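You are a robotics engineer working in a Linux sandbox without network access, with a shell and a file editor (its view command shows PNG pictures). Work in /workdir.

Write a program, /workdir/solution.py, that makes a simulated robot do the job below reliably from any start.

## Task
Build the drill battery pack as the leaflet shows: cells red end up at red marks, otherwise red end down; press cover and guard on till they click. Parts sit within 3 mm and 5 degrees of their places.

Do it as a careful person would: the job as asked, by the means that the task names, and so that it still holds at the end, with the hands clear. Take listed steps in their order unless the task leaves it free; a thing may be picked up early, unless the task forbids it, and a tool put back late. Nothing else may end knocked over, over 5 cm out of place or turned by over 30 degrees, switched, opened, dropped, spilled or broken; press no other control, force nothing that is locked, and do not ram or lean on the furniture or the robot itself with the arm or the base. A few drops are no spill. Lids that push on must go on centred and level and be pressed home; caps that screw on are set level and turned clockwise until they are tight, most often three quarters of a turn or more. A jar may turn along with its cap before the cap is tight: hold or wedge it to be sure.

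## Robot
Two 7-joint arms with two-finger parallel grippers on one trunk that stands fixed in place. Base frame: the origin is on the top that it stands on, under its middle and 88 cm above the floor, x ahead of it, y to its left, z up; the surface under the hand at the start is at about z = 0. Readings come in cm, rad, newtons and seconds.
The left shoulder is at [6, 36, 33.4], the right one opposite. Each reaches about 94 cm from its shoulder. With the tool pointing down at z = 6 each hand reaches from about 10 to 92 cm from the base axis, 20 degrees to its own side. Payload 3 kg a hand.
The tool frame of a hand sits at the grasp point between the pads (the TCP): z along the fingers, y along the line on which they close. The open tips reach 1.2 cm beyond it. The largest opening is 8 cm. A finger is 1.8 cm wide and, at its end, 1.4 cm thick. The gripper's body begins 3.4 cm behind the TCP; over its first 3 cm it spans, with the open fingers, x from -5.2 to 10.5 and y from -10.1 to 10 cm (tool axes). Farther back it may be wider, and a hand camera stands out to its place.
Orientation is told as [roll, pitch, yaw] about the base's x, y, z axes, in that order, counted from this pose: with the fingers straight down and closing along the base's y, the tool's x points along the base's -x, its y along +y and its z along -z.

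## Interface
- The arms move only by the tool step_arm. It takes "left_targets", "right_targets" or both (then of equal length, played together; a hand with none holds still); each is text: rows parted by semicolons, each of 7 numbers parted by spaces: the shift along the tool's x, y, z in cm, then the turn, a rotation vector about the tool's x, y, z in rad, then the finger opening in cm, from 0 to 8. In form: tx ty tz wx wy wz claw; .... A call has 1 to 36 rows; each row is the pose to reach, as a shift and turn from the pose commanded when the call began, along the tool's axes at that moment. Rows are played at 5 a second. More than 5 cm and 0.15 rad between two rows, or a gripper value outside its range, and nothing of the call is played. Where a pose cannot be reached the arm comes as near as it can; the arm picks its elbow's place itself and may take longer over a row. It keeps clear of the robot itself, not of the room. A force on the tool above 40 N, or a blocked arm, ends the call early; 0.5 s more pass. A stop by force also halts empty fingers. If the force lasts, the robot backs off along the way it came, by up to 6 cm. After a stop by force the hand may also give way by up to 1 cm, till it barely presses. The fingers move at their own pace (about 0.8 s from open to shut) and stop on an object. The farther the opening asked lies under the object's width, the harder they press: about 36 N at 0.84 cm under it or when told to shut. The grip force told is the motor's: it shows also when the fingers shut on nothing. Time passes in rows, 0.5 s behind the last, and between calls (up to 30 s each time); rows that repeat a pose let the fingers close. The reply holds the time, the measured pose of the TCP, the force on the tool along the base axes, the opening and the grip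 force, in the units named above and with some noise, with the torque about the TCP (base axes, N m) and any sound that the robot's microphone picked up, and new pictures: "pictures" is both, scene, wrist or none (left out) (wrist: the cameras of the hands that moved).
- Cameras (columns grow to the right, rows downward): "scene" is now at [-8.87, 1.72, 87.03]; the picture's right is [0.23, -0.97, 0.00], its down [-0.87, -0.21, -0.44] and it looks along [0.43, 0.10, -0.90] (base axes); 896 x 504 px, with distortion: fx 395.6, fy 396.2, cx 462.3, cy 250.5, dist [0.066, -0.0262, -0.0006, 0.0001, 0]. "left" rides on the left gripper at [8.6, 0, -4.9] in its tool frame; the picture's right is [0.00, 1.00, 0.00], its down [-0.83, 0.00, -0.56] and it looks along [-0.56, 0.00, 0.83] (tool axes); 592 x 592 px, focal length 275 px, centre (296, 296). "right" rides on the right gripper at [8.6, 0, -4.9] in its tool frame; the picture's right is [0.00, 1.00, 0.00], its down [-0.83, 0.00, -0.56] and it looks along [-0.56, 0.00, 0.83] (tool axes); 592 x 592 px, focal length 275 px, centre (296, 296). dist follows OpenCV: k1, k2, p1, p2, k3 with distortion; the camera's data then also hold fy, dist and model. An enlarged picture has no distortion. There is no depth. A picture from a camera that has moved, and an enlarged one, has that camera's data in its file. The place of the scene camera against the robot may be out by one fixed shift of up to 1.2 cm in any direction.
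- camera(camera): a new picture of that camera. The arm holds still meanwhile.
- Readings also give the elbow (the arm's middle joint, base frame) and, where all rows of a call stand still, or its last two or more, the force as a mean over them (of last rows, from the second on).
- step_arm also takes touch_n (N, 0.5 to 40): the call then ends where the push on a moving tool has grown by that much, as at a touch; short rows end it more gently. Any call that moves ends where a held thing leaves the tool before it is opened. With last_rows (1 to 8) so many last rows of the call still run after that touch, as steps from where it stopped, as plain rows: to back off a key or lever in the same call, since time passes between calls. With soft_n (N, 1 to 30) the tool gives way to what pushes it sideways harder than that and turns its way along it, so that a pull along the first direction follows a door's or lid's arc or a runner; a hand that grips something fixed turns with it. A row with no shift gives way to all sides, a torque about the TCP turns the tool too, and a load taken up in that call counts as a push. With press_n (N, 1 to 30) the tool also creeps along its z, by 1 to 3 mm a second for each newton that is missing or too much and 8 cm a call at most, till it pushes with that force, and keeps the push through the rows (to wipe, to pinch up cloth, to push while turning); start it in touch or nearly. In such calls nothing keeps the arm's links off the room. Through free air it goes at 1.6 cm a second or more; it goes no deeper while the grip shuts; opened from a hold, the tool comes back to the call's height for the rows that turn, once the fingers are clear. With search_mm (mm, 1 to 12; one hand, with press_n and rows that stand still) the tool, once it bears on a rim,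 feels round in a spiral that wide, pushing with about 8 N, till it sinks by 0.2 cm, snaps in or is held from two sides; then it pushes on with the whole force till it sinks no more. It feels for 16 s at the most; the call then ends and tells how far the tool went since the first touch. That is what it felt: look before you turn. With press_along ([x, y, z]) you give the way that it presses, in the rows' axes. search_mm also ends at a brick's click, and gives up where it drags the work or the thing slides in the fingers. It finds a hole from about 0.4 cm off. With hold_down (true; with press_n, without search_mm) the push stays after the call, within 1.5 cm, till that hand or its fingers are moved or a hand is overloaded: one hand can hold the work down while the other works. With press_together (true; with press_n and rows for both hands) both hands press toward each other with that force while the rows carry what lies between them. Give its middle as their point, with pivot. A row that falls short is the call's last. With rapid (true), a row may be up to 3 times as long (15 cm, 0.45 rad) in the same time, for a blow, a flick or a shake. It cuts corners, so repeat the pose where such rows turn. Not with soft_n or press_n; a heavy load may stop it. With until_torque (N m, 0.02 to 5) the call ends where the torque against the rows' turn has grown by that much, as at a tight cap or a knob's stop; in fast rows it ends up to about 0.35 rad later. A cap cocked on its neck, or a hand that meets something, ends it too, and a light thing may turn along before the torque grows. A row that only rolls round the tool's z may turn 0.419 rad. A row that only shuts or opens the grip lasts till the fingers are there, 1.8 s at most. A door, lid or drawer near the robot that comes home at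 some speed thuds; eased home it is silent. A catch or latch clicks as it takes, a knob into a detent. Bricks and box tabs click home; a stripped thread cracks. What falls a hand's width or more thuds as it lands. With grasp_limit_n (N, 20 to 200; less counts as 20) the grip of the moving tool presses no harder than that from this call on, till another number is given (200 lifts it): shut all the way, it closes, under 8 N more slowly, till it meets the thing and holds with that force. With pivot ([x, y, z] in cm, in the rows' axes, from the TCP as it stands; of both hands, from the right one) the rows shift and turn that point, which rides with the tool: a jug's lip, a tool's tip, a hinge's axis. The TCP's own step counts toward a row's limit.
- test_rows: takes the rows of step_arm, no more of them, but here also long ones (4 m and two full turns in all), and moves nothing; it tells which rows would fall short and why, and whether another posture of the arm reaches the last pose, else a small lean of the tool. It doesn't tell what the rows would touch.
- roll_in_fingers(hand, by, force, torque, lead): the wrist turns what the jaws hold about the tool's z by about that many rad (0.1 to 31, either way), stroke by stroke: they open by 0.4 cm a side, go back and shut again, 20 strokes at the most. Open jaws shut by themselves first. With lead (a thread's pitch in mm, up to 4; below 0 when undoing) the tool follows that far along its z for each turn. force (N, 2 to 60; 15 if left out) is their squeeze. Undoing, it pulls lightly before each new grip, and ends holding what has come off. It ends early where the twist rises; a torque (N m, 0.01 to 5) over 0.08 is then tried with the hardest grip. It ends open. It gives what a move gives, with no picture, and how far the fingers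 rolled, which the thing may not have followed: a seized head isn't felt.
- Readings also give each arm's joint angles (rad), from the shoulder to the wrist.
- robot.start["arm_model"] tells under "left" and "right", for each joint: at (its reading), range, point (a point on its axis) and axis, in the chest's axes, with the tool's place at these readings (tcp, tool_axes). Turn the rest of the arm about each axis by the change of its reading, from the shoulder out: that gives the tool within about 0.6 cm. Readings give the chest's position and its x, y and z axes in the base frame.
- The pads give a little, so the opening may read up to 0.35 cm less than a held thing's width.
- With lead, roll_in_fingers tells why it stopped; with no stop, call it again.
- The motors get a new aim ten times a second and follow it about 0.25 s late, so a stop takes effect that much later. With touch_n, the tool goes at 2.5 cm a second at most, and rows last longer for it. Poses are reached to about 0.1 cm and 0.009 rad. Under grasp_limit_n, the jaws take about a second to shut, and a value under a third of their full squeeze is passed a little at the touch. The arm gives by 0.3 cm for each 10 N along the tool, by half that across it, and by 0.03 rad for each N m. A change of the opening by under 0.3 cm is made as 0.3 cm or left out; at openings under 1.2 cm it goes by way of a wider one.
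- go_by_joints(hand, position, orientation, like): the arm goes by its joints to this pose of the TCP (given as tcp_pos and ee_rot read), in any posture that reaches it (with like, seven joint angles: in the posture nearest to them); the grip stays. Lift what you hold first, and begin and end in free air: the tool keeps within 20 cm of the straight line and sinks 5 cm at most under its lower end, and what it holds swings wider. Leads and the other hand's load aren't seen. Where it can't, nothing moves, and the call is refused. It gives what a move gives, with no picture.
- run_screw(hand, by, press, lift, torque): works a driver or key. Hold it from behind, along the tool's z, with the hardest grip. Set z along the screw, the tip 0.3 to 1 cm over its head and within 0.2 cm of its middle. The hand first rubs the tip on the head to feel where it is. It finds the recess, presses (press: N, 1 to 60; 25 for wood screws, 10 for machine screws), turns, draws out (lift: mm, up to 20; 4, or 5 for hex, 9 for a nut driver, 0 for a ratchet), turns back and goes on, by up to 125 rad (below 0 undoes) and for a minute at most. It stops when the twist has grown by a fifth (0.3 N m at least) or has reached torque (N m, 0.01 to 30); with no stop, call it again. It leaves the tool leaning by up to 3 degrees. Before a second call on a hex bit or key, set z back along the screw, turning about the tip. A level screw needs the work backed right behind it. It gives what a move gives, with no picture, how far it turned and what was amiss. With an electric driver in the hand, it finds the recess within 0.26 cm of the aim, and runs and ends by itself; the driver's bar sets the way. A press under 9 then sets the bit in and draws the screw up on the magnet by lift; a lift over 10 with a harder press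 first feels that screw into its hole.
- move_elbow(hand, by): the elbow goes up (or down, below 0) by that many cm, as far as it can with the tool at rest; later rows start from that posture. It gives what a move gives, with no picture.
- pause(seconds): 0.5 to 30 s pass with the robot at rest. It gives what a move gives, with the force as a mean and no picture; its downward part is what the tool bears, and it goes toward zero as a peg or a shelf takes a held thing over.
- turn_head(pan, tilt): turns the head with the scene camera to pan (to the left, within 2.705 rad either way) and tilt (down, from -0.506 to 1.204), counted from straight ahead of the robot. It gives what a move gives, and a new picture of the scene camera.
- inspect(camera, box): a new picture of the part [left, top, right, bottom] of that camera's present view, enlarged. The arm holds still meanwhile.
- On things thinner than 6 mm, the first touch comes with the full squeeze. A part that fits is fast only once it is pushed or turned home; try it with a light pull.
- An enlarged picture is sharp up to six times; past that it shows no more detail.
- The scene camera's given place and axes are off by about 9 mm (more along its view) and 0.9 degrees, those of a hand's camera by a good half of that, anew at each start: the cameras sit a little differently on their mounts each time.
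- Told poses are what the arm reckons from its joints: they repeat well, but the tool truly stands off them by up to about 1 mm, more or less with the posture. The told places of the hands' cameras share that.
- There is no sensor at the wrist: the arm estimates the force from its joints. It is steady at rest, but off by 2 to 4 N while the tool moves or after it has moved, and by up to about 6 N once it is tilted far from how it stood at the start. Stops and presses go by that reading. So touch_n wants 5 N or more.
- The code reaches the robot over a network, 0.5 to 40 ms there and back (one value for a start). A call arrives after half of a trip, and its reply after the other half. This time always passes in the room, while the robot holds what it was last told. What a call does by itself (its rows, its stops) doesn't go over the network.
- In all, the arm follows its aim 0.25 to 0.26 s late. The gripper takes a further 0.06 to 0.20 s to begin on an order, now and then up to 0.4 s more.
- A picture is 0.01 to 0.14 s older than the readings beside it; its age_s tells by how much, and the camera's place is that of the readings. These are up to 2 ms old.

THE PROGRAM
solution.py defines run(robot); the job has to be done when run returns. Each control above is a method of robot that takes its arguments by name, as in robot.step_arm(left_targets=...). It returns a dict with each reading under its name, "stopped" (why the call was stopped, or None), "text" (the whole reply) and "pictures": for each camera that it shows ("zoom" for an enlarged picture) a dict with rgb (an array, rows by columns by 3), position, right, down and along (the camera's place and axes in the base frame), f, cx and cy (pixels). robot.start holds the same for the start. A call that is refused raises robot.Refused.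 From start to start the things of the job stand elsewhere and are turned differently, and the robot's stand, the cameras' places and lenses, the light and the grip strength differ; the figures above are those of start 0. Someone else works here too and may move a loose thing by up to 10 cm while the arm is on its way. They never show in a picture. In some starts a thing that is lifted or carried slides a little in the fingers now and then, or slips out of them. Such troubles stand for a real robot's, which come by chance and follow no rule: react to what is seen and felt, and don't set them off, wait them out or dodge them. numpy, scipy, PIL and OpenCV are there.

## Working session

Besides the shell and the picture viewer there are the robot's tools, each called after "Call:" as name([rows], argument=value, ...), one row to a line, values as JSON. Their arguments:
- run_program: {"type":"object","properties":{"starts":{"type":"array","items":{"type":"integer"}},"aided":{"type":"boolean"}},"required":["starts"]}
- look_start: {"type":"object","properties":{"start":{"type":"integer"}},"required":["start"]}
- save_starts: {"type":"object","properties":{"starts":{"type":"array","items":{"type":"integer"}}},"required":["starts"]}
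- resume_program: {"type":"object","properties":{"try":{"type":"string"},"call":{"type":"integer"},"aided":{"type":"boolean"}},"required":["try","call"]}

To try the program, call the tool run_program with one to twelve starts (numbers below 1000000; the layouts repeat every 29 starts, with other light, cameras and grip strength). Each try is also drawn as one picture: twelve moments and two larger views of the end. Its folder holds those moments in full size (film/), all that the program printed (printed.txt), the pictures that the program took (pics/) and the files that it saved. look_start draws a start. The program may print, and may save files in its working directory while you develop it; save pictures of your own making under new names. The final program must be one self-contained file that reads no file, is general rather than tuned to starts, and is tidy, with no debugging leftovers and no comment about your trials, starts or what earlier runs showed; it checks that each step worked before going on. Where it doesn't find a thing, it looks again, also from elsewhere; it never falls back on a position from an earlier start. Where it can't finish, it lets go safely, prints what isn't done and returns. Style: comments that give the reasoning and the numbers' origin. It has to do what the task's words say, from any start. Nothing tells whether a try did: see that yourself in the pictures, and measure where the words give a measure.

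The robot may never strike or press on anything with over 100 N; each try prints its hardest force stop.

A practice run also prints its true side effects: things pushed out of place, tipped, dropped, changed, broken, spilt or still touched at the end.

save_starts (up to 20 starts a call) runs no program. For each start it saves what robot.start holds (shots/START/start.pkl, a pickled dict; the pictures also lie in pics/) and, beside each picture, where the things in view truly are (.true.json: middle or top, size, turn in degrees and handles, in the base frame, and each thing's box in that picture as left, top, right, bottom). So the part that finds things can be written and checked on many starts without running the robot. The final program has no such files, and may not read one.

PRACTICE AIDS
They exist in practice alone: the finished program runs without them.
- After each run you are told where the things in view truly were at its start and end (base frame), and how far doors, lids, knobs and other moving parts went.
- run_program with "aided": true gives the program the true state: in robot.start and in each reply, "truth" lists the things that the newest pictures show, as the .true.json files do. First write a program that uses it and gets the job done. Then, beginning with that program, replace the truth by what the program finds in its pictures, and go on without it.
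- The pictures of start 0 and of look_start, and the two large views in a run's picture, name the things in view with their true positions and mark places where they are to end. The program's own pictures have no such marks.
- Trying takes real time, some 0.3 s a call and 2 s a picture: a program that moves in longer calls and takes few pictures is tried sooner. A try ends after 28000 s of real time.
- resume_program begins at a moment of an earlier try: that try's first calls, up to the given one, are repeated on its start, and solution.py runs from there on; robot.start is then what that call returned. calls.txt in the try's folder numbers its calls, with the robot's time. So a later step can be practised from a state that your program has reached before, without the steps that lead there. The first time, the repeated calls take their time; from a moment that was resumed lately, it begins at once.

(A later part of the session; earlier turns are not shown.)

```bash
cd /workdir && cat src/c_scene.py src/d_arm.py
```

```text
# ---------------------------------------------------------------- finding the parts

CORNER, EXTENT = np.array([4.0, -46.0]), np.array([60.0, 116.0])    # the stretch of bench that the arms work on
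COUNTS = {'cover': 1, 'plate': 1, 'guard': 1, 'cell': 10}


class Part:
    def __init__(self, kind, frame):
        self.kind, self.frame = kind, frame

    @property
    def upright(self):
        return abs(self.frame[2, 2]) > 0.97


def probes(kind, grow):
    """A few rings of points round a part's main body, this far outside its walls."""
    _, half, radius, low, high, _ = SHAPES[kind][0]
    heights = np.linspace(low + 0.2 * (high - low), high - 0.1, 2 if high - low < 2 else 3)
    return np.concatenate([rounded_box((0, 0), np.add(half, grow), max(radius + grow, 0), z, '', 0.6 * half[1])[0]
                           for z in heights])


def lays(kind):
    """The ways in which a part may rest, turned in steps; halfway up, they serve for bench and board."""
    if kind == 'cell':
        ways = [shift(z=CELL_HALF)] + [shift(z=CELL_R) @ turn(z=yaw) @ turn(y=PI / 2) for yaw in np.arange(0, PI, PI / 10)]
    else:
        ways = [turn(z=yaw) for yaw in (np.arange(0, PI / 2, PI / 10) if kind == 'guard' else np.arange(0, PI, PI / 30))]
    return [shift(z=BOARD_TOP / 2) @ way for way in ways]


def guesses(views, kind):
    """Poses, the best first, at which the part's inside has its colour in all views and its outside not."""
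    grain, rise = 0.3, 0.45
    shape = tuple(int(n) for n in EXTENT / grain)
    colour, top = SHAPES[kind][0][5], SHAPES[kind][0][4] - SHAPES[kind][0][3] + BOARD_TOP
    images = [np.dstack([view.layer(colour) * view.open_part(), view.open_part()]) for view in views]
    sums = np.array([sum(view.to_grid(image, CORNER, grain, shape, z) for view, image in zip(views, images))
                     for z in np.arange(0, top + rise, rise)])
    volume = sums[..., 0] / np.maximum(sums[..., 1], 2)     # one view alone proves nothing
    found = []
    for lay in lays(kind):
        middle = apply(lay, probes(kind, -0.3))[:, 2].mean()
        spots = np.argwhere(cv2.blur(volume[int(round(middle / rise))], (9, 9) if kind == 'plate' else (3, 3)) > 0.45)
        score = np.zeros(shape, np.float32)
        for grow, weight in ((-0.3, 1), (0.45, -0.6)):
            x, y, z = np.round(apply(lay, probes(kind, grow)) / (grain, grain, rise)).astype(int).T
            score[tuple(spots.T)] += weight * volume[np.clip(z, 0, len(volume) - 1), np.clip(spots[:, :1] + x, 0, shape[0] - 1),
                                                     np.clip(spots[:, 1:] + y, 0, shape[1] - 1)].mean(1)
        peaks = np.argwhere((score > 0.35) & (score == cv2.dilate(score, np.ones((7, 7)))))
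        found += [(score[tuple(peak)], shift(*(CORNER + peak * grain)) @ lay) for peak in peaks]
    return [frame for _, frame in sorted(found, key=lambda each: -each[0])]


def shown(views, points, colour):
    """The share of these points that have the colour, in the views that hold them."""
    values = [sample(view.layer(colour), view.project(points))[view.shows(view.project(points))] for view in views]
    return np.concatenate(values + [[0]]).mean()


def ring(radius, z):
    return rounded_box((0, 0), (radius, radius), radius, z, '')[0]


def redness(views, frame):
    """How red the end of a cell looks that its z points to."""
    return shown(views, apply(frame, ring(0.85, CELL_HALF - 0.3)), 'red')


def red_end_first(views, frame):
    """The cell's pose with z toward its red end. Of a standing cell only the upper end is sure to show."""
    other = frame @ turn(x=PI)
    return frame if redness(views, frame) > (0.4 if frame[2, 2] > 0.7 else redness(views, other)) else other


def bare_wood(view, on_board, bench, board):
    """Where a picture shows the bench or the board, given their hues.

    Shade, glare and warm sunlight only scale a hue: the bench's by 0.75 to 2.1. Paper stays under 0.7.
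    """
    hue = view.hue()

    def like(reference, low, high):
        scale = hue @ reference / (reference @ reference)
        return (scale > low) & (scale < high) & (np.linalg.norm(hue - scale[..., None] * reference, axis=2) < 0.06)

    return like(bench, 0.72, 2.1) | on_board & like(board, 0.7, 1.22)


class Scene:
    """What is known of the bench: the case, the loose parts, and a height map of all other things."""

    GRAIN = 0.15
    LEVELS = np.r_[0.25:10:0.25, 10:18.1:1]             # close together where the hand passes
    TALL = 33.0                                         # taken for what reaches the top level

    def __init__(self, case):
        self.case, self.parts = case, []
        self.packed = {}                                # the parts that are in the pack, by step
        self.shape = tuple(int(n) for n in EXTENT / self.GRAIN)
        self.places = CORNER + self.GRAIN * np.indices(self.shape).transpose(1, 2, 0)
        self.free = np.tile(self.inside(BOARD, self.places), (len(self.LEVELS), 1, 1))    # the board holds only the job
        self.hues, self.others = None, None

    def inside(self, fitting, places, margin=0.0):
        (x0, x1), (y0, y1), _ = fitting
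        x, y = np.moveaxis((np.asarray(places)[..., :2] - self.case[:2, 3]) @ self.case[:2, :2], -1, 0)
        return (x > x0 - margin) & (x < x1 + margin) & (y > y0 - margin) & (y < y1 + margin)

    def settle(self, views, kind, guess):
        """Fits a part from a rough guess. Returns the pose and the share of its outline that was found.

        The guess may be turned by a half or a quarter. Lying level is preferred to leaning.
        """
        views = [view for view in views if view.shows(view.project(guess[:3, 3]))]
        place, standing = guess[:3, 3], kind == 'cell' and abs(guess[2, 2]) > 0.7
        base = BOARD_TOP * self.inside(BOARD, place, 0.5)
        if kind != 'cell':
            levels = [shift(*place[:2], base) @ turn(z=heading(guess) + by) for by in (0, PI / 2 if kind == 'guard' else PI)]
        elif standing:
            levels = [red_end_first(views, shift(*place[:2], base + CELL_HALF))]
        else:
            along = turn(z=np.arctan2(guess[1, 2], guess[0, 2])) @ turn(y=PI / 2)
            levels = [red_end_first(views, shift(*place[:2], base + CELL_R) @ along)]
        floor = TRAY[2] + 0.3 if standing and self.inside(TRAY, place) else -9
        reaches = (0.7, 0.35, 0.2, 0.12)
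        fits = [fit_part(views, kind, level, [0.5, 0.5, 0.03, 0.004, 0.004, 0.15], reaches, floor=floor) for level in levels]
        if not standing and max(share for _, share in fits) < 0.8:
            leans = [turn(x, y) for x, y in ((0.3, 0), (-0.3, 0), (0, 0.3), (0, -0.3))] if kind == 'guard' else [np.eye(4)]
            for level, lean in product(levels, leans):
                start = shift(*place[:2], level[2, 3] - base + BOARD_TOP / 2) @ lean @ pose(axes=level[:3, :3])
                frame, share = fit_part(views, kind, start, [0.5, 0.5, 0.5, 0.15, 0.15, 0.15], reaches)
                fits.append((frame, share - 0.08))
        return max(fits, key=lambda fit: fit[1])

    def refit(self, view, part):
        """Fits a known part to one close view; what rests level keeps its height."""
        standing = part.kind == 'cell' and part.upright
        level = standing or abs(part.frame[2, 2] - (part.kind != 'cell')) < (0.03 if part.kind == 'cell' else 0.0002)
        floor = TRAY[2] + 0.3 if standing and self.inside(TRAY, part.frame[:3, 3]) else -9
        spread = [0.4, 0.4, 0.03, 0.004, 0.004, 0.1] if level else [0.4, 0.4, 0.12, 0.04, 0.04, 0.1]
        return fit_part([view], part.kind, part.frame, spread, (0.6, 0.3, 0.15, 0.1), floor=floor)

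    def find(self, views, kind, count):
        """Adds up to count parts of this kind that the views show."""
        tried = [part.frame[:3, 3] for part in self.parts if part.kind == kind]
        for guess in guesses(views, kind):
            if count == 0 or len(tried) > 25:
                break
            if any(length(guess[:2, 3] - place[:2]) < 1.9 for place in tried):
                continue
            if self.inside(JIG, guess[:3, 3], -1):      # that is the pack itself
                continue
            if kind == 'cell' and shown(views, apply(guess, probes(kind, -0.3)), 'green') < 0.04:
                continue
            frame, share = self.settle(views, kind, guess)
            tried.append(guess[:3, 3])
            if kind == 'cell' and frame[2, 2] > -0.7 and redness(views, frame) < 0.3:
                continue
            if share > (0.45 if kind == 'cell' else 0.55):  # wrong guesses score about 0.3, right ones 0.8
                self.parts.append(Part(kind, frame))
                count -= 1

    def carve(self, views):
        """Marks as free all the air that a camera has looked through, onto bare wood or a known part."""
        board = apply(at_height(self.case, BOARD_TOP), block(*BOARD[:2], (0, 0), 1))
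        around = apply(at_height(self.case, 0), block(*np.add(BOARD[:2], (-6, 6)), (0, 0), 1))
        if self.hues is None:                           # most of the board, and of the strip round it, is bare
            self.hues = [np.median(np.concatenate([sample(view.hue(), view.project(spots))[view.shows(view.project(spots))]
                                                   for view in views]), axis=0)
                         for spots in (around[~self.inside(BOARD, around, 1)], board[~self.inside(TRAY, board)])]
        for view in views:
            clear = bare_wood(view, view.region(board) > 0, *self.hues)
            for part in self.parts:
                for prism in SHAPES[part.kind]:
                    clear |= (view.region(hull_points(prism, part.frame)) > 0) & (view.layer(prism[5]) > 0.3)
            # Specks and seams up to 4 px wide are no things.
            clear = cv2.morphologyEx(np.uint8(clear), cv2.MORPH_CLOSE, np.ones((5, 5))) * np.uint8(view.open_part())
            for z, free in zip(self.LEVELS, self.free):
                free |= view.to_grid(clear, CORNER, self.GRAIN, self.shape, z) > 0
        tops = np.r_[self.TALL, self.LEVELS[:0:-1]]     # by the highest level that is filled, counted from above
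        heights = np.where(self.free.all(0), 0, tops[np.argmin(self.free[::-1], axis=0)])
        # Nor are needles. What is left grows by one more grain, as blur lets each view carve a little too much.
        self.others = cv2.dilate(cv2.erode(np.float32(heights), np.ones((5, 5))), np.ones((7, 7)))


@lru_cache(maxsize=None)
def skin(kind, gap):
    """Points all over a part's faces, about gap apart."""
    rings = []
    for x, half, radius, low, high, _ in SHAPES[kind]:
        walls = [(0, z) for z in np.linspace(low, high, int((high - low) / gap) + 2)]
        for inset, z in walls + list(product(np.arange(0, min(half), gap), (low, high))):
            rings.append(rounded_box((x, 0), np.subtract(half, inset), max(radius - inset, 0), z, '', gap)[0])
    return np.concatenate(rings)


def finger_points(opening):
    """Points on the pads and on the links that slant outward behind them, in the tool frame."""
    slant = block((-1, 1), (1.4, 1.4), (-3.4, -0.5), 0.7)
    slant[:, 1] -= 0.55 * (slant[:, 2] + 0.5)
    one = np.r_[block((-0.9, 0.9), (0, 1.4), (-0.9, TIP), 0.7), slant] + (0, opening / 2, 0)
    return np.r_[one, one * (1, -1, 1)]


# The rest of the hand, measured in the other hand's pictures: the body's underside and walls, the
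# box on its back, the camera on its bracket, and the flange.
HAND_POINTS = np.concatenate(
    [block((-1.9, 1.9), (-10.1, 10.1), (-3.4, -3.4), 0.8)]
    + [block((x, x), (-10.1, 10.1), (z, z), 1.0) for half, z in ((2.4, -5), (3.2, -8), (3.2, -10)) for x in (-half, half)]
    + [block((-5.2, -2), (-1.6, 1.6), (-4.4, -4.4), 0.8), block((-5.2, -5.2), (-1.6, 1.6), (-8, -4.4), 0.8),
       apply(pose(CAMERA_PLACE, CAMERA_AXES), block((-1.2, 1.2), (-1.2, 1.2), (-1.8, 0), 0.9)), block((3, 8), (0, 0), (-6, -6))]
    + [rounded_box((0, 0), (r, r), r, z, '', 1.5)[0] for r, z in ((4.5, -10.3), (8, -12.5), (8, -15))])


class Chart:
    """The heights of everything on the bench, widened by a few margins.

    Nothing counts as open underneath, so a pose that is clear can be reached straight from above.
    """

    MARGINS = (0.15, 0.3, 0.6, 1.2, 2.1)

    def __init__(self, scene, lifted=()):
        self.grain, heights = scene.GRAIN, scene.others.copy()
        for fitting in (BOARD, TRAY, JIG):
            heights = np.maximum(heights, np.float32(fitting[2] * scene.inside(fitting, scene.places)))
        self.shape = heights.shape
        for part in [Part('case', scene.case), *scene.packed.values(), *(part for part in scene.parts if part not in lifted)]:
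            points = apply(part.frame, skin(part.kind, 0.1))
            np.maximum.at(heights.reshape(-1), self.index(points), np.float32(points[:, 2]))
        self.layers = []
        for more in np.diff(self.MARGINS, prepend=0):
            size = 2 * int(round(more / self.grain)) + 1
            heights = cv2.dilate(heights, cv2.getStructuringElement(cv2.MORPH_ELLIPSE, (size, size)))
            self.layers.append(heights.reshape(-1))

    def index(self, points):
        cells = np.int32((points[..., :2] - CORNER) / self.grain + 0.5)
        return np.clip(cells[..., 0], 0, self.shape[0] - 1) * self.shape[1] + np.clip(cells[..., 1], 0, self.shape[1] - 1)

    def room(self, points, headroom=0.8):
        """How many of the margins each set of points keeps: sideways, and times headroom upward."""
        index = self.index(points)
        return sum((points[..., 2] - layer[index]).min(-1) > 0.1 + headroom * margin
                   for layer, margin in zip(self.layers, self.MARGINS))

# ---------------------------------------------------------------- the arms

LINK_SKIN = 6.5 * unit(block((-1, 1), (-1, 1), (-1, -0.01), 0.7))   # the links are about 13 cm thick


def spins(axis, angles):
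    return Rotation.from_rotvec(np.outer(np.nan_to_num(angles), axis))


def angle_about(axis, start, end):
    """The angle about an axis from one direction to another."""
    return np.arctan2(np.cross(start, end) @ axis, (start * end).sum(-1) - (start @ axis) * (end @ axis))


def two_turns(outer, inner, start, end, flip):
    """The angles about two square axes that bring start to end; flip picks one of two answers."""
    a, b = end @ outer, start @ inner
    c = flip * np.sqrt((end ** 2).sum(-1) - a ** 2 - b ** 2)
    halfway = a[..., None] * outer + np.asarray(b)[..., None] * inner + c[..., None] * np.cross(outer, inner)
    return angle_about(outer, halfway, end), angle_about(inner, start, halfway)


class Arm:
    """One arm: its kinematics, its moves and its camera."""

    def __init__(self, robot, side):
        self.robot, self.side, self.camera = robot, side, Camera()
        model = robot.start['arm_model'][side]
        chest = pose(robot.start['chest position'], np.array(robot.start['chest axes']).T)
        self.rest, (self.low, self.high) = np.array(model['at']), np.array(model['range']).T
        self.pivots, self.axes = apply(chest, model['point']), unit(np.array(model['axis']) @ chest[:3, :3].T)
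        self.rest_tool = chest @ pose(model['tcp'], Rotation.from_matrix(np.array(model['tool_axes']).T).as_matrix())
        self.flange = apply(inverse(self.rest_tool), self.pivots[6])    # in the tool frame
        self.clicks = 0                                 # how many the microphone has heard in this arm's moves
        self.note(robot.start)
        self.aim, self.grip = self.tool, 8.0
        self.load, self.hold = None, None               # the part in the fingers, and how they hold it
        self.case, self.parked = None, False            # the case's pose as this arm has measured it

    def note(self, reply):
        side = self.side
        self.tool = pose(reply[side + '_tcp_pos'], Rotation.from_euler('xyz', reply[side + '_ee_rot']).as_matrix() @ DOWN)
        self.joints, self.opening = np.array(reply[side + '_joint angles']), reply[side + '_opening']
        self.reply = reply
        self.clicks += any(line.startswith('heard') and ('snap' in line or 'click' in line) for line in reply['text'].split('\n'))

    # -- kinematics

    def forward(self, joints):
        """Tool poses, joint pivots and joint axes for a batch of postures."""
        count = len(joints)
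        spin, move = np.tile(np.eye(3), (count, 1, 1)), np.zeros((count, 3))
        pivots, axes = np.zeros((count, 7, 3)), np.zeros((count, 7, 3))
        for k, (pivot, axis) in enumerate(zip(self.pivots, self.axes)):
            pivots[:, k], axes[:, k] = spin @ pivot + move, spin @ axis
            spin = spin @ Rotation.from_rotvec(np.outer(joints[:, k] - self.rest[k], axis)).as_matrix()
            move = pivots[:, k] - spin @ pivot
        tools = np.tile(np.eye(4), (count, 1, 1))
        tools[:, :3, :3], tools[:, :3, 3] = spin @ self.rest_tool[:3, :3], spin @ self.rest_tool[:3, 3] + move
        return tools, pivots, axes

    def postures(self, goal):
        """All postures that reach a pose, in closed form, for every 0.04 rad of the last joint.

        Axes 1 to 3 meet in the shoulder and axes 5 and 6 in the wrist. So the distance between
        the two gives joint 4, the shoulder's bearing from the hand gives 5 and 6, and the turn
        that is left gives 1 to 3.
        """
        axes, (shoulder, elbow, wrist, flange) = self.axes, self.pivots[[0, 3, 4, 6]]
        change = goal @ inverse(self.rest_tool)
        q7 = np.tile(np.arange(self.low[6], self.high[6], 0.04) - self.rest[6], 4)
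        flips = np.repeat([[1, 1], [1, -1], [-1, 1], [-1, -1]], len(q7) // 4, axis=0).T
        seen = spins(axes[6], q7).apply(apply(inverse(change), shoulder) - flange) + flange - wrist
        upper, lower = shoulder - elbow, wrist - elbow
        with np.errstate(invalid='ignore'):             # NaN marks what is out of reach
            bend = np.arccos((upper @ upper + lower @ lower - (seen ** 2).sum(1)) / (2 * length(upper) * length(lower)))
            now = angle_about(axes[3], upper, lower) % (2 * PI)
            q4 = 2 * PI - bend - now
            q5, q6 = two_turns(axes[4], axes[5], seen, spins(axes[3], -q4).apply(upper) - lower, flips[0])
            left = Rotation.from_matrix(change[:3, :3]) * (
                spins(axes[3], q4) * spins(axes[4], q5) * spins(axes[5], q6) * spins(axes[6], q7)).inv()
            q1, q2 = two_turns(axes[0], axes[1], axes[2], left.apply(axes[2]), flips[1])
            q3 = angle_about(axes[2], axes[1], ((spins(axes[0], q1) * spins(axes[1], q2)).inv() * left).apply(axes[1]))
            joints = (np.c_[q1, q2, q3, q4, q5, q6, q7] + self.rest - self.low) % (2 * PI) + self.low
            return joints[((joints > self.low + 0.04) & (joints < self.high - 0.04)).all(1)]

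    def strain(self, joints):
        """How far postures are from easy ones.

        Easy means elbow up, not stretched out, and 0.3 rad of room to every stop, for closer to
        a stop the arm starts to swing its elbow on its own.
        """
        _, q2, q3, q4, q5, _, _ = joints.T
        crowded = np.maximum(0.3 - np.minimum(self.high - joints, joints - self.low), 0)
        return ((1.5 * np.sin(q2) * np.sin(q3)) ** 2 + (0.8 * q3) ** 2 + (0.4 * q5) ** 2
                + (5 * np.maximum(1.1 - q4, 0)) ** 2 + ((8 * crowded) ** 2).sum(-1))

    def posture(self, goal, near=None, chart=None):
        """The easiest posture for a pose, near a given one and clear of what the chart shows, or None."""
        choice = self.postures(goal)
        choice = choice[np.argsort(self.strain(choice) + (0 if near is None else 3 * ((choice - near) ** 2).sum(1)))[:30]]
        if chart and len(choice):
            choice = choice[chart.room(self.link_points(choice)) > 1]
        return choice[0] if len(choice) else None

    def link_points(self, joints):
        """Points under and beside the wrist and the forearm, for a batch of postures."""
        _, pivots, axes = self.forward(joints)
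        elbow, wrist, flange = pivots[:, 3], pivots[:, 4], pivots[:, 6]
        middles = [flange, wrist, wrist + 6 * axes[:, 5], wrist - 6 * axes[:, 5]] + [wrist + k * (elbow - wrist) for k in (0.25, 0.5)]
        return (np.stack(middles, 1)[:, :, None] + LINK_SKIN).reshape(len(joints), -1, 3)

    # -- moves

    def rows(self, goals, pace, hold=0):
        """Rows along straight lines through the goals, pace cm a row at most."""
        poses, last = [], self.aim
        for goal in goals:
            way = between(last, goal)
            count = max(1, int(np.ceil(max(length(way[:3]) / pace, length(way[3:]) / 0.13))))
            poses += [last @ step(way * (k + 1) / count) for k in range(count)]
            last = goal
        return poses + [last] * hold

    def text(self, poses):
        return {self.side + '_targets': ';'.join(' '.join('%.4f' % v for v in (*between(self.aim, row), self.grip))
                                                 for row in poses)}

    def can_glide(self, *goals):
        return 'fall short' not in self.robot.test_rows(**self.text(goals))['text']

    def glide(self, *goals, pace=3.0, hold=0, **options):
        """Straight moves. Returns whether the tool got there without a stop."""
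        poses = self.rows(goals, pace, hold)
        for first in range(0, len(poses), 36):
            part = poses[first:first + 36]
            self.note(self.robot.step_arm(**self.text(part), **options))
            arrived = not self.reply['stopped'] and 'out of reach' not in self.reply['text']
            # Rows count from the commanded pose, which is only known while the tool follows it.
            lag = between(part[-1], self.tool)
            self.aim = part[-1] if arrived and length(lag[:3]) < 0.2 and length(lag[3:]) < 0.015 else self.tool
            if not arrived:
                return False
        return True

    def push(self, force, rows, **options):
        """Presses straight down for so many rows."""
        self.note(self.robot.step_arm(**self.text([self.aim] * rows), press_n=force,
                                      press_along=(-self.aim[2, :3]).tolist(), **options))
        self.aim = self.tool

        self.grip = opening
        self.glide(self.aim, hold=1)

    def swing(self, goal, joints):
        """A move by joints. Returns whether the tool got there, or None if the robot refused the move."""
        axes = goal[:3, :3] @ DOWN
        yaw = heading(axes)
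        level = turn(z=-yaw)[:3, :3] @ axes
        angles = np.arctan2(-level[1, 2], level[1, 1]), np.arctan2(-level[2, 0], level[0, 0]), yaw
        try:
            self.note(self.robot.go_by_joints(hand=self.side, position=goal[:3, 3].tolist(), like=joints.tolist(),
                                              orientation=[float(angle) for angle in angles]))
        except self.robot.Refused:
            return None
        arrived = length(between(goal, self.tool)[:3]) < 0.3 and not self.reply['stopped']
        self.aim = goal if arrived else self.tool
        return arrived

    def look(self, points=None):
        """A picture: the whole view, or enlarged to just hold these points."""
        if points is None:
            picture = self.robot.camera(camera=self.side)['pictures'][self.side]
        else:
            whole = self.robot.start['pictures'][self.side]
            size = whole['rgb'].shape[0]
            spots = View(whole, self.tool, self.opening, self.camera).project(points)
            half = int(np.clip(np.ptp(spots, axis=0).max() / 2 + 5, size / 8, size / 2))
            x, y = np.clip((spots.min(0) + spots.max(0)) / 2, half, size - half).astype(int).tolist()
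            picture = self.robot.inspect(camera=self.side, box=[x - half, y - half, x + half, y + half])['pictures']['zoom']
        return self.view(picture)

    def view(self, picture):
        # The camera's told axes have more digits than the tool's, so they give the tool's turn.
        axes = Rotation.from_matrix(np.array([picture['right'], picture['down'], picture['along']]).T).as_matrix()
        return View(picture, pose(self.tool[:3, 3], axes @ CAMERA_AXES.T), self.opening, self.camera)
```

```bash
cd /workdir && cat src/e_plan.py
```

```text
# ---------------------------------------------------------------- planning

# A way to hold a part: its pose in the tool frame, its width between the pads, how much wider the
# fingers open to take it, and a cost.
Hold = namedtuple('Hold', 'frame width gap cost')
Hold.opening = property(lambda hold: min(hold.width + hold.gap, 8))
# A pose of one arm for taking or leaving a part.
Stand = namedtuple('Stand', 'cost arm hold tool joints')
NOWHERE = Stand(np.inf, None, None, None, None)
# Which part to move, and the stands at which that begins and ends.
Route = namedtuple('Route', 'cost part pick place')

CELL_GRIP = 2.2                     # room for the fingertips along a cell: half its length, and less than stands out of a pocket
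# Gaps. With the narrow one a finger fits between the two rows of cells, the loose one spans the
# guard's diagonal, and the full one opens the hand all the way.
NARROW, WIDE, LOOSE, FULL = 0.6, 1.4, 2.6, 8
PITCHES = (0, 0.25, -0.25, -0.35, 0.45, -0.45, 0.65)
# Costs for keeping none, one, two, ... of the chart's margins.
FINGER_COSTS = np.array([np.inf, 1.5, 0.6, 0.1, 0, 0])
HAND_COSTS = np.array([np.inf, 6, 3, 1, 0.3, 0])
HANDOVER_COST, DETOUR_COST, WORST_COST = 2.5, 3, 30
SHOVE_COST = 20                     # a shoved part may turn instead of moving, so any cheaper route goes first
# A finger that pushes a part starts this far short of it. A shove moves it by once or twice the width of the box on the hand.
RUN_UP, SHOVES = 0.5, (3.5, 7.0)


def tip_depth(pitch):
    """How far the fingertips' lowest edge lies under the TCP, with 0.25 to spare."""
    return TIP * np.cos(pitch) + 0.9 * abs(np.sin(pitch)) + 0.25


def cell_hold(red_free, lean=0.0, offset=0.0, grip=CELL_GRIP):
    """A cell held by one end; the other end leans this far from the tool's z, away from the camera."""
    frame = turn(y=-lean) @ shift(offset, 0, CELL_HALF - grip + tip_depth(lean)) @ turn(x=0 if red_free else PI)
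    return Hold(frame, 2 * CELL_R, WIDE, 0.0)


def holds(part):
    """The ways to hold a part as it lies. Leaning gains reach and room; a deep grip outlasts a slide."""
    if part.kind == 'cell' and part.upright:
        ways = [cell_hold(part.frame[2, 2] < 0, lean)._replace(cost=4 * lean ** 2 + 2 * (lean < 0))
                for lean in (0, 0.25, -0.2, 0.45, 0.65)]
    elif part.kind == 'cell':
        ways = [cell_hold(red_free, PI / 2 - pitch, tip_depth(pitch) - CELL_R + rise, grip)
                ._replace(cost=2 * pitch ** 2 + 4 * rise + 2 * (CELL_GRIP - grip))
                for pitch, rise, grip, red_free in product((0, 0.15, 0.25, 0.32, 0.36, 0.4, 0.44, 0.6, 0.8), (0, 0.3),
                                                           (CELL_GRIP, 1.9, 1.6), (False, True))]
    else:
        x, half, _, low, high, _ = SHAPES[part.kind][-1]    # the tower, the chimney or the guard itself
        rises = (0, 0.35, 0.6) if part.kind == 'guard' else (0,)
        ways = [Hold(inverse(tool_pose((x, 0, max(high - 2, low + tip_depth(pitch)) + rise), quarter * PI / 2, pitch)),
                     2 * half[1 - quarter % 2], WIDE, 4 * pitch ** 2 + 4 * rise)
                for pitch, rise, quarter in product(PITCHES, rises, range(4))]
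    extra = {NARROW: 3, LOOSE: 3, FULL: 4} if part.kind == 'guard' or part.kind == 'cell' and not part.upright else {NARROW: 3}
    return ways + [way._replace(gap=gap, cost=way.cost + cost) for gap, cost in extra.items() for way in ways]


def spun(frame, count):
    return [frame @ turn(z=2 * PI * k / count) for k in range(count)]


def alike(part, hold):
    """The poses as which a part can be taken from above with this hold.

    A cell looks the same in many. And fingers that are wide apart may come down askew or off to
    one side, where the hand has more room, since they turn and sweep a light part as they close.
    """
    frames = [part.frame]
    if part.kind == 'cell' and part.upright:
        frames = spun(part.frame, 24)
    elif part.kind == 'cell':
        level = part.frame @ turn(z=np.arctan2(-part.frame[2, 1], -part.frame[2, 0]))   # its x points down
        frames = ([level @ turn(x=yaw) for yaw in (0.2, -0.2, 0.4, -0.4)] if hold.gap == LOOSE else
                  [level @ turn(z=roll) for roll in (0, 0.08, -0.08)])
    elif part.kind == 'guard' and hold.gap >= LOOSE:
        level = shift(*apply(part.frame, (0, 0, GUARD_TOP / 2))) @ shift(z=-GUARD_TOP / 2)
        frames = [level @ turn(z=heading(part.frame) + yaw) for yaw in np.linspace(-PI / 4, PI / 4, 9)]
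    if hold.gap == FULL:
        aside = ((hold.opening - hold.width) / 2 - RUN_UP) * hold.frame[1, :3]          # along the tool's y
        frames = [frame @ shift(*share * aside) for frame in frames for share in (0.6, -0.6, 1, -1)]
    return frames


def stand_costs(tools, opening, chart):
    """The costs of poses of the tool for coming close to things."""
    return (FINGER_COSTS[chart.room(apply_all(tools, finger_points(opening)), 0)]
            + HAND_COSTS[chart.room(apply_all(tools, HAND_POINTS))])


def best_stand(arm, hold, frames, opening, chart, limit=WORST_COST, avoid=()):
    """The cheapest clear and reachable pose with the held part at one of the frames.

    Room is quick to look up and postures are slow to find, so the search goes in the order of
    room and ends where no later pose can gain 0.4 on the best one.
    """
    tools = np.reshape(frames, (-1, 4, 4)) @ inverse(hold.frame)
    span = np.linalg.norm(apply_all(tools, arm.flange[None])[:, 0] - arm.pivots[0], axis=1)
    possible = (span < 86) & (tools[:, 2, 2] < 0.9)     # stretched out, the arm spans 86 to its flange
    tools, span = tools[possible], span[possible]
    if not len(tools):
        return NOWHERE
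    costs = (stand_costs(tools, opening, chart)
             + 4 * np.maximum(tools[:, 2, 2], 0)                                # pointing up, the wrist hangs low
             + 0.1 * (1 - tools[:, :3, 0] @ arm.aim[:3, 0]))                    # a short turn is quicker
    for side, tried in avoid:
        costs += 6 * (side == arm.side) * (np.linalg.norm((tools - tried) * (5, 5, 5, 1), axis=(1, 2)) < 2.5)
    best = NOWHERE
    for k in np.argsort(costs + 0.01 * abs(span - 50)):
        if costs[k] + 0.4 > min(best.cost, limit):
            break
        joints = arm.posture(tools[k], chart=chart)
        if joints is None:
            continue
        # Close to the shoulder, the way straight up can be harder on the arm than the pose itself.
        line = [joints]
        for rise in (7, 16, 25) if span[k] < 35 else ():
            line.append(None if line[-1] is None else arm.posture(shift(z=rise) @ tools[k], line[-1]))
        cost = costs[k] + (np.inf if line[-1] is None else arm.strain(np.array(line)).max())
        if cost < min(best.cost, limit):
            best = Stand(cost, arm, hold, tools[k], joints)
    return best


def other_end(hold):
    """How the second hand holds a cell that it has taken by the free end."""
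    return cell_hold(hold.frame[:3, 2] @ hold.frame[:3, 3] < 0)


def best_route(arms, scene, parts, goals, avoid, limit=WORST_COST, exact=True):
    """The cheapest route of one of the parts to one of the goals, or None.

    If the two stands are of different arms, the part is a cell and changes hands in between.
    """
    chart, best, places = Chart(scene), None, {}

    def place_for(arm, hold):
        key = arm.side, hold.frame.round(3).tobytes()
        if key not in places:
            places[key] = best_stand(arm, hold, goals, hold.width + NARROW / 2, chart)
        return places[key]

    def serves(part, hold):
        # The guard is too small to show its lean in the fingers, so for the pack it is taken level and square.
        return not exact or part.kind != 'guard' or part.frame[2, 2] > 0.997 and hold.gap < LOOSE

    parts = sorted(parts, key=lambda part: length(part.frame[:2, 3] - scene.case[:2, 3]))
    options = [(hold.cost + HANDOVER_COST * (giver is not taker), part, hold, giver, taker)
               for part in parts for hold in holds(part) for giver, taker in product(arms, arms)
               if serves(part, hold) and (giver is taker or part.kind == 'cell')]
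    for cost, part, hold, giver, taker in sorted(options, key=lambda option: option[0]):
        if cost + 0.4 > limit:
            break
        place = place_for(taker, hold if giver is taker else other_end(hold))
        cost += place.cost
        if cost + 0.4 < limit:
            pick = best_stand(giver, hold, alike(part, hold), hold.opening, chart, limit - cost, avoid)
            if pick.arm:
                limit = cost + pick.cost
                best = Route(limit, part, pick, place)
    return best


def shoves(arms, scene, part, avoid):
    """The stands from which one finger of the open hand can push a part aside, each with the way it goes.

    The hand is then off to one side, and higher than in a grip, the more so as it rolls onto that
    finger. So it keeps clear of what hangs over the part.
    """
    if part.kind == 'guard':
        ways = spun(shift(*apply(part.frame, (0, 0, GUARD_TOP / 2))) @ turn(z=heading(scene.case)), 12)
    elif part.kind == 'cell' and not part.upright:      # it rolls across its axis
        ways = spun(shift(*part.frame[:3, 3]) @ turn(z=np.arctan2(part.frame[1, 2], part.frame[0, 2])), 2)
    else:
        return []
    chart, found = Chart(scene, [part]), []
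    for way in ways:                                    # the push goes along its y
        body = apply(inverse(way) @ part.frame, skin(part.kind, 0.8))
        # The fingertip's lowest corner pushes, best low down and at the part's middle. A finger's
        # face lies 4 from the hand's middle, and its back 5.4.
        options = list(product((0, 0.8, -0.8), (-0.5, -0.15, 0.2), ((4, 0), (4, 0.3), (-5.4, 0)), (0, PI), PITCHES))
        tools = np.array([way @ shift(x, body[:, 1].min() - RUN_UP, z) @ turn(x=roll) @ tool_pose((0, face, 0), yaw, pitch)
                          @ shift(0.9 * np.sign(pitch), 0, -TIP) for x, z, (face, roll), yaw, pitch in options])
        costs, worst = np.array([0.5 * abs(x) + z + 0.5 + 2 * roll for x, z, (_, roll), _, _ in options]), 0
        for distance in np.arange(0, RUN_UP + max(SHOVES) + 0.1, 0.5):
            moved = shift(*distance * way[:3, 1])
            worst = np.maximum(worst, stand_costs(moved @ tools, 8, chart))
            if distance - RUN_UP in SHOVES and chart.room(apply(moved @ way, 0.5 * body), 0):     # the part needs room too
                easy = tools[costs + worst < (costs + worst).min() + 0.5]
                stand = min((best_stand(arm, Hold(np.eye(4), 8, 0, 0), easy, 8, chart, avoid=avoid) for arm in arms),
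                            key=lambda each: each.cost)
                if stand.arm:
                    found.append((stand._replace(cost=max(stand.cost, (costs + worst).min())), (distance - RUN_UP) * way[:3, 1]))
    return found


def meetings(giver, taker, chart):
    """Pairs of stands, the easiest first, at which the taker has the free end of the giver's cell."""
    hold = other_end(giver.hold)
    body = cKDTree(apply(inverse(giver.hold.frame), HAND_POINTS))
    rolls = [roll for roll in (0, PI)                   # the fingers stay parallel and the hands 1.5 cm apart
             if body.query(apply(turn(z=roll) @ inverse(hold.frame), HAND_POINTS))[0].min() > 1.5]
    # The cell's free end points across to the taker's side, midway between the two arms.
    across = np.sign(taker.pivots[0, 1]) * np.sign(giver.hold.frame[:3, 2] @ giver.hold.frame[:3, 3])
    found = []
    for slope, slant, (x, z) in product((0, 0.5, -0.5), (0, 0.5, -0.5), ((38, 30), (34, 32))):
        if sum(give.cost + take.cost < 2.5 for give, take in found) > 3:
            break
        for frame in spun(shift(x, 0, z) @ turn(z=slant) @ turn(x=slope - across * PI / 2), 8):
            give = best_stand(giver, giver.hold, [frame], 4, chart, 5)
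            if give.arm:
                take = best_stand(taker, hold, [frame @ turn(z=roll) for roll in rolls], 4, chart, 5)
                if take.arm:
                    found.append((give, take))
    return sorted(found, key=lambda pair: pair[0].cost + pair[1].cost)


def free_spots(scene, part, count=3):
    """Poses for a part on level wood, with room for the hand all round and within both arms' reach."""
    chart = Chart(scene, [part])
    grid = apply(at_height(scene.case, 0), block((-34, 34), (-6, 20), (0, 0), 1.5))
    axes = turn(z=heading(scene.case))
    half = np.add(SHAPES[part.kind][0][1], 0.5 if part.kind in ('plate', 'cover') else 1.3)
    plan = grid[:, None] + apply(axes, block((-half[0], half[0]), (-half[1], half[1]), (0.3, 0.3), 0.8))
    on_board = scene.inside(BOARD, plan)
    grid[:, 2] = BOARD_TOP * on_board.any(1)
    plan[..., 2] += grid[:, 2:]
    room = chart.room(plan, 0) * (on_board.all(1) == on_board.any(1))
    # The hand reaches out by 11 from the fingers, and passes over what is lower than 5.
    clear = cv2.distanceTransform(np.uint8(chart.layers[0].reshape(chart.shape) < 5), cv2.DIST_L2, 3) * chart.grain
    order = np.argsort(np.linalg.norm(grid[:, :2] - (36, 5), axis=1) / 4 - room
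                       - np.minimum(clear.reshape(-1)[chart.index(grid)], 12))
    spots = []
    for spot in grid[order][room[order] > 1]:
        if len(spots) < count and all(length(spot - other) > 5 for other in spots):
            spots.append(spot)
    if part.kind == 'cell':
        return [frame for spot in spots for end in (0, PI) for frame in spun(shift(*spot) @ shift(z=CELL_HALF) @ turn(x=end), 8)]
    return [frame for spot in spots for frame in spun(shift(*spot) @ axes, 4 if part.kind == 'guard' else 2)]
```

```bash
cd /workdir && sed -n 1,290p src/f_job.py
```

```text
# ---------------------------------------------------------------- the job

# Heights of the parts' frames in the finished pack, over the case's top face.
SEATS = {'cell': 0.15, 'plate': 2.3, 'cover': -1.1, 'guard': 6.1}
# How far over its seat a part is measured in the hand: clear of the pack even if it has slid and tipped.
HOVERS = {'cell': 6, 'plate': 5, 'cover': 11, 'guard': 3}
# A part that stops higher than this over its seat has caught on a rim.
CAUGHT = {'cell': 0.5, 'plate': 0.35, 'cover': 0.9, 'guard': 0.9}
TOUCH = 8                           # N; the force reading wanders by up to 4 N while the tool moves
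FAR_SIDE = 54                       # behind this x stand tall machines with levers, so swings stay short of it

# Where the hands look from: x and y from the case's middle, z, yaw, pitch. Close-ups of the case
# from three sides calibrate the camera; wide views from both long sides of the board show the parts,
# and slanting ones from its two ends show how high the things behind it are.
FIRST_LOOKS = {'left': [(38, 19, 28, 0, 0.4), (38, 5, 34, 0, 0.4), (38, 32, 38, 0, 0.4)],
               'right': [(36, 2, 30, 0, 0.3), (36, -15, 34, 0, 0.3), (36, 20, 34, 0, 0.3)]}
CLOSE_UPS = {'left': [(9, -5, 17, 0, 0.5), (6, -6, 20, -PI / 2, 0), (7, -3, 20, -PI, 0)],
             'right': [(6, -7, 14, 0, 0.6), (3.6, 0.4, 16, PI / 2, 0), (-0.8, 0, 16, PI, 0)]}
WIDE_VIEWS = {'left': [(13, 24, 34, -PI, 0.1), (10, 34, 38, -0.7 * PI, 0.2), (8, 28, 36, 0, 0.4), (1, 27, 46, 0, 0.45)],
              'right': [(13, 13, 30, PI, 0.1), (11.5, -5, 30, PI, 0), (10, -26, 30, 0.8 * PI, 0), (0, -22, 38, 0, 0.45),
                        (-2, 8, 38, 0, 0.45)]}
TOP_VIEW = (6, 0, 20, 0, 0.6)       # at this pitch the camera looks straight down


class Lost(Trouble):
    """A part is not where it was thought to be."""


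class Job:
    def __init__(self, robot):
        self.robot = robot
        self.arms = self.right, self.left = Arm(robot, 'right'), Arm(robot, 'left')
        self.scene, self.red_up = None, {}              # red_up tells each pocket's mark, by (column, row)
        self.avoid = []                                 # grips that went wrong
        self.unclicked = []                             # parts that are in place but have not clicked

    def other(self, arm):
        return self.left if arm is self.right else self.right

    # -- getting about

    def glide(self, arm, *goals, **options):
        arrived = arm.glide(*goals, **options)
        self.check_load(arm)
        return arrived

    def check_load(self, arm):
        if arm.load and arm.opening < arm.hold.width - 0.7:
            part, arm.load = arm.load, None
            raise Lost(f'the {part.kind} slipped out of the {arm.side} hand')

    def outfit(self, arm):
        """Points on a hand and on its load, which may have slid, in the tool frame."""
        if not arm.load:
            return np.r_[HAND_POINTS, finger_points(arm.grip)]
        load = apply(arm.hold.frame, skin(arm.load.kind, 0.8))
        return np.r_[HAND_POINTS, finger_points(arm.hold.width), load + (0, 0, 1.5)]

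    def swing_over(self, arm, goal, joints=None):
        """Lifts the hand and swings it above the goal at the lowest clear height; returns whether there is one."""
        other, points = self.other(arm), self.outfit(arm)
        chart = Chart(self.scene, [arm.load, other.load]) if self.scene else None
        beside = cKDTree(apply(other.tool, self.outfit(other)))
        refused = set()
        for needed, height in product((4, 2), (16, 22, 30, 40)):
            start, end = (at_height(each, max(each[2, 3], height)) for each in (arm.aim, goal))
            first, last = arm.posture(start, arm.joints), arm.posture(end, joints)
            if first is None or last is None or height in refused:
                continue
            path = np.linspace(first, last, 3 + int(14 * abs(last - first).max()))
            tools = arm.forward(path)[0]
            swept = apply_all(tools, points)
            under_way = np.linalg.norm(tools[:, None, :2, 3] - tools[[0, -1], :2, 3], axis=2).min(1) > 12
            if (swept[under_way, :, 0] > FAR_SIDE).any():
                continue
            if chart and min(chart.room(swept).min(), chart.room(arm.link_points(path)).min() + 3) < needed:
                continue
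            if beside.query(swept.reshape(-1, 3), distance_upper_bound=2)[0].min() < 2:
                continue
            arm.parked = False
            if start[2, 3] > arm.aim[2, 3] + 0.3 and not self.glide(arm, start, pace=4):
                raise Trouble(f'the {arm.side} hand was stopped on its way up')
            arrived = arm.swing(end, last)
            self.check_load(arm)
            if arrived:
                return True
            if arrived is not None:
                raise Lost(f'the {arm.side} hand was stopped on its way')
            refused.add(height)
        return False

    def travel(self, arm, goal, joints=None):
        """Brings the hand above the goal. Where one swing would go too wide, it comes in close to the robot between two."""
        hub = tool_pose((34, 0.45 * arm.pivots[0, 1], 38))
        if not (self.swing_over(arm, goal, joints) or self.swing_over(arm, hub) and self.swing_over(arm, goal, joints)):
            raise Trouble(f'the {arm.side} hand has no clear way')

    def park(self, arm):
        """Takes an arm high up and out to its own side."""
        if not arm.parked:
            self.travel(arm, tool_pose((28, 1.55 * arm.pivots[0, 1], 48)))
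            arm.parked = True

    # -- looking

    def visit(self, arm, spot, origin, lift=0):
        """Goes to a looking place; returns whether it could."""
        x, y, z, yaw, pitch = spot
        self.park(self.other(arm))
        try:
            self.travel(arm, tool_pose((origin[0] + x, origin[1] + y, z + lift), yaw, pitch))
        except Trouble:
            return False
        return True

    def calibrate(self, arm, lift):
        """Finds the case, and from it the camera's mount and white balance. Returns the wide views taken.

        The close-ups give the mount's place. Its roll shows best in the wide views, which lie far apart.
        """
        arm.case, arm.camera = None, Camera()
        for spot in FIRST_LOOKS[arm.side]:
            if arm.case is None and self.visit(arm, spot, (0, 0), lift):
                first = arm.look()
                arm.case = find_case(first, (spot[0] - 6, spot[1]), 30)
        if arm.case is None:
            raise Trouble('the case is nowhere to be seen')
        sightings, misses = [], []

        def sight(view):
            rough = find_case(view, arm.case[:2, 3], 10)
            if rough is not None:
                seen, share = fit_part([view], 'case', rough, [1, 1, 1, 0.1, 0.1, 0.1], (0.5, 0.25, 0.12, 0.08))
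                if share > 0.7:
                    sightings.append((view, inverse(view.frame) @ seen))
                    arm.case, miss = calibrate(arm.camera, sightings)
                    misses.append(miss)
            return view

        sight(first)
        close = [sight(arm.look(apply(arm.case, block((-9, 9), (-5, 5), (0, 0), 20))))
                 for spot in CLOSE_UPS[arm.side] if self.visit(arm, spot, arm.case[:2, 3], lift)]
        wide = [first] + [sight(view) for view in self.look_around(arm, lift)]
        if len(close) < 2 or len(sightings) < 4 or misses[-1] > 0.12:
            raise Trouble(f'the {arm.side} camera could not be calibrated')
        colours = mark_colours(close, arm.case)
        self.red_up = {pocket: green < 0.6 * red for pocket, (red, green, _) in colours.items()}
        white = np.median([colour for pocket, colour in colours.items() if not self.red_up[pocket]], axis=0)
        arm.camera.balance = np.float32(white.mean() / white)
        return wide

    def look_around(self, arm, lift):
        return [arm.look() for spot in WIDE_VIEWS[arm.side] if self.visit(arm, spot, arm.case[:2, 3], lift)]

    def survey(self, lift):
        """The first look at everything. The start pictures count too."""
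        views = [arm.view(self.robot.start['pictures'][arm.side]) for arm in self.arms
                 if length(arm.tool[:3, 3] - self.robot.start[arm.side + '_tcp_pos']) < 0.01]
        for arm in self.arms:                           # straight back, away from the machines
            if arm.aim[0, 3] > 40:
                arm.glide(shift(x=38 - arm.aim[0, 3]) @ arm.aim, pace=4)
        for arm in (self.left, self.right):
            views += self.calibrate(arm, lift)
        self.scene = Scene(self.right.case)
        self.find_parts(views, [])

    def find_parts(self, views, known):
        """Finds the loose parts anew, other than the known ones; returns whether none is missing."""
        scene = self.scene
        scene.parts = list(known)
        for kind, count in COUNTS.items():
            scene.find(views, kind, count - sum(part.kind == kind for part in [*scene.packed.values(), *known]))
        scene.carve(views)
        return len(scene.parts) + len(scene.packed) == sum(COUNTS.values())

    def check_cells(self):
        """Sees from above which pockets are filled rightly, and returns the cells that are upside down."""
        arm, wrong = self.right, []
        if not self.visit(arm, TOP_VIEW, arm.case[:2, 3]):
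            raise Trouble('the case cannot be looked into')
        views = [arm.look(apply(arm.case, block((-9, 9), (-5, 5), (0, 3), 20)))]
        for pocket, red_up in self.red_up.items():
            seat = self.seats(pocket)[0]
            upright = shift(*seat[:3, 3])
            # Each end shows its colour in a ring between its contact and its rim.
            green, red = (shown(views, apply(upright, ring((radius + CELL_R) / 2, CELL_HALF)), colour) > 0.55
                          for radius, colour in zip(CONTACT_R, ('green', 'red')))
            self.scene.packed.pop(pocket, None)
            if red if red_up else green:
                self.scene.packed[pocket] = Part('cell', seat)
            elif red or green:
                wrong.append(Part('cell', seat @ turn(x=PI)))
        return wrong

    def look_again(self, failures):
        """A new survey, from a little higher each time. The second arm joins in if a part is missing or trouble lasts."""
        wrong = [] if 'plate' in self.scene.packed else self.check_cells()
        views = []
        for arm in self.arms:
            views += self.look_around(arm, 2 * (failures - 1))
            if self.find_parts(views, wrong) and failures < 2:
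                break

    def find_held(self, viewer, holder):
        """Measures where the holder's part sits in its fingers, for it may have slid and tipped.

        Returns whether the part could be made out.
        """
        kind, tool, held = holder.load.kind, holder.tool, holder.hold.frame
        points = apply(tool @ held, skin(kind, 0.8))
        view = viewer.look(np.r_[points + 1, points - (1, 1, 2)])
        reaches = (0.6, 0.3, 0.15, 0.08)
        # Pads that hold it well leave it free only to move along their faces. Mostly it has not moved at all.
        fits = [fit_part([view], kind, tool @ held, [0.5, 0.08, 0.5, 0.01, 0.2, 0.01], reaches[first:], tool[:3, :3])
                for first in (2, 0)]
        best = fits[int(fits[1][1] > fits[0][1] + 0.02)]
        for sag, across, pivot, along in product((0, 0.15, -0.15), (0, 0.7, -0.7), (0, 0.25, -0.25), (0, 0.7, 1.4)):
            if best[1] < 0.75:
                guess = tool @ turn(x=sag, y=pivot) @ shift(across, 0, along) @ held
                fit = fit_part([view], kind, guess, [0.5, 0.3, 0.5, 0.1, 0.2, 0.03], reaches, tool[:3, :3])
                best = max(best, fit, key=lambda each: each[1])
        if best[1] > 0.5:
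            holder.hold = holder.hold._replace(frame=inverse(tool) @ best[0])
        return best[1] > 0.5

    # -- taking and leaving

    def reach(self, part, stand):
        """Looks at a part from just above, in case it has been moved, and brings the fingers down beside it."""
        arm, hold = stand.arm, stand.hold
        self.park(self.other(arm))
        self.travel(arm, shift(z=6) @ stand.tool, stand.joints)
        arm.grip = hold.opening
        if not arm.glide(shift(z=6) @ stand.tool, hold=1):
            raise Trouble(f'the {arm.side} hand did not get above the {part.kind}')
        view = arm.look()
        frame, share = self.scene.refit(view, part)
        if share < 0.5 or length(frame[:3, 3] - part.frame[:3, 3]) > 0.9:
            raise Lost(f'the {part.kind} is not where it was')
        taken = frame @ inverse(part.frame) @ stand.tool @ hold.frame
        part.frame = frame
        self.scene.carve([view])
        stand = best_stand(arm, hold, [taken], arm.grip, Chart(self.scene))
        if not stand.arm or not arm.can_glide(shift(z=5) @ stand.tool, stand.tool):
            raise Trouble(f'there is no room to take the {part.kind} this way')
        if not arm.glide(shift(z=5) @ stand.tool, stand.tool, pace=1, hold=1, touch_n=TOUCH):
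            raise Lost(f'the {arm.side} hand touched something on its way to the {part.kind}')

    def shove(self, part, stand, move):
        """Pushes a part aside, slowly so that it does not roll on."""
        arm = stand.arm
        self.avoid.append((arm.side, stand.tool))
        self.reach(part, stand)
        start, way = arm.aim, unit(move)
        arm.glide(shift(*move + way * RUN_UP) @ start, pace=0.25, hold=1, touch_n=TOUCH)
        part.frame = shift(*way * max((arm.tool - start)[:3, 3] @ way - RUN_UP, 0)) @ part.frame
        if not arm.glide(shift(*-way) @ arm.aim, shift(*-way) @ shift(z=6) @ arm.aim, pace=1):
            raise Lost(f'the {arm.side} hand did not get clear of the {part.kind}')
        self.avoid.pop()

    def grasp(self, arm, part, hold):
        arm.set_grip(0)
        over = 0.2                                      # the pads give, so the opening reads low rather than high
        if part.kind == 'guard' and hold.gap >= LOOSE:  # it may stay askew, up to its diagonal, and slip square later
            hold, over = hold._replace(width=2 * min(GUARD_HALF)), 1.6
        elif part.kind == 'guard' and abs(arm.opening - hold.width) > 0.22:
            # Its sides differ by only 0.4, so the fingers tell better than a picture which they have.
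            hold = hold._replace(frame=hold.frame @ turn(z=PI / 2), width=2 * sum(GUARD_HALF) - hold.width)
        if not -0.4 < arm.opening - hold.width < over:
            arm.set_grip(hold.opening)
            raise Lost(f'the {arm.side} hand did not get hold of the {part.kind}')
        arm.load, arm.hold = part, hold

    def let_go(self, arm, retreat, gap):
        part, arm.load = arm.load, None
        part.frame = arm.tool @ arm.hold.frame
        arm.set_grip(max(arm.hold.width, arm.opening) + gap)
        if not arm.glide(retreat, pace=2):
            raise Lost(f'the {arm.side} hand did not get clear of the {part.kind}')

    def hand_over(self, giver):
        """Passes a cell to the other hand, which takes it by its free end."""
        taker, part = self.other(giver), giver.load
        for give, take in meetings(giver, taker, Chart(self.scene, [part]))[:8]:
            try:
                self.park(taker)
                self.travel(giver, give.tool, give.joints)
                self.travel(taker, take.tool @ shift(z=-7), take.joints)
```

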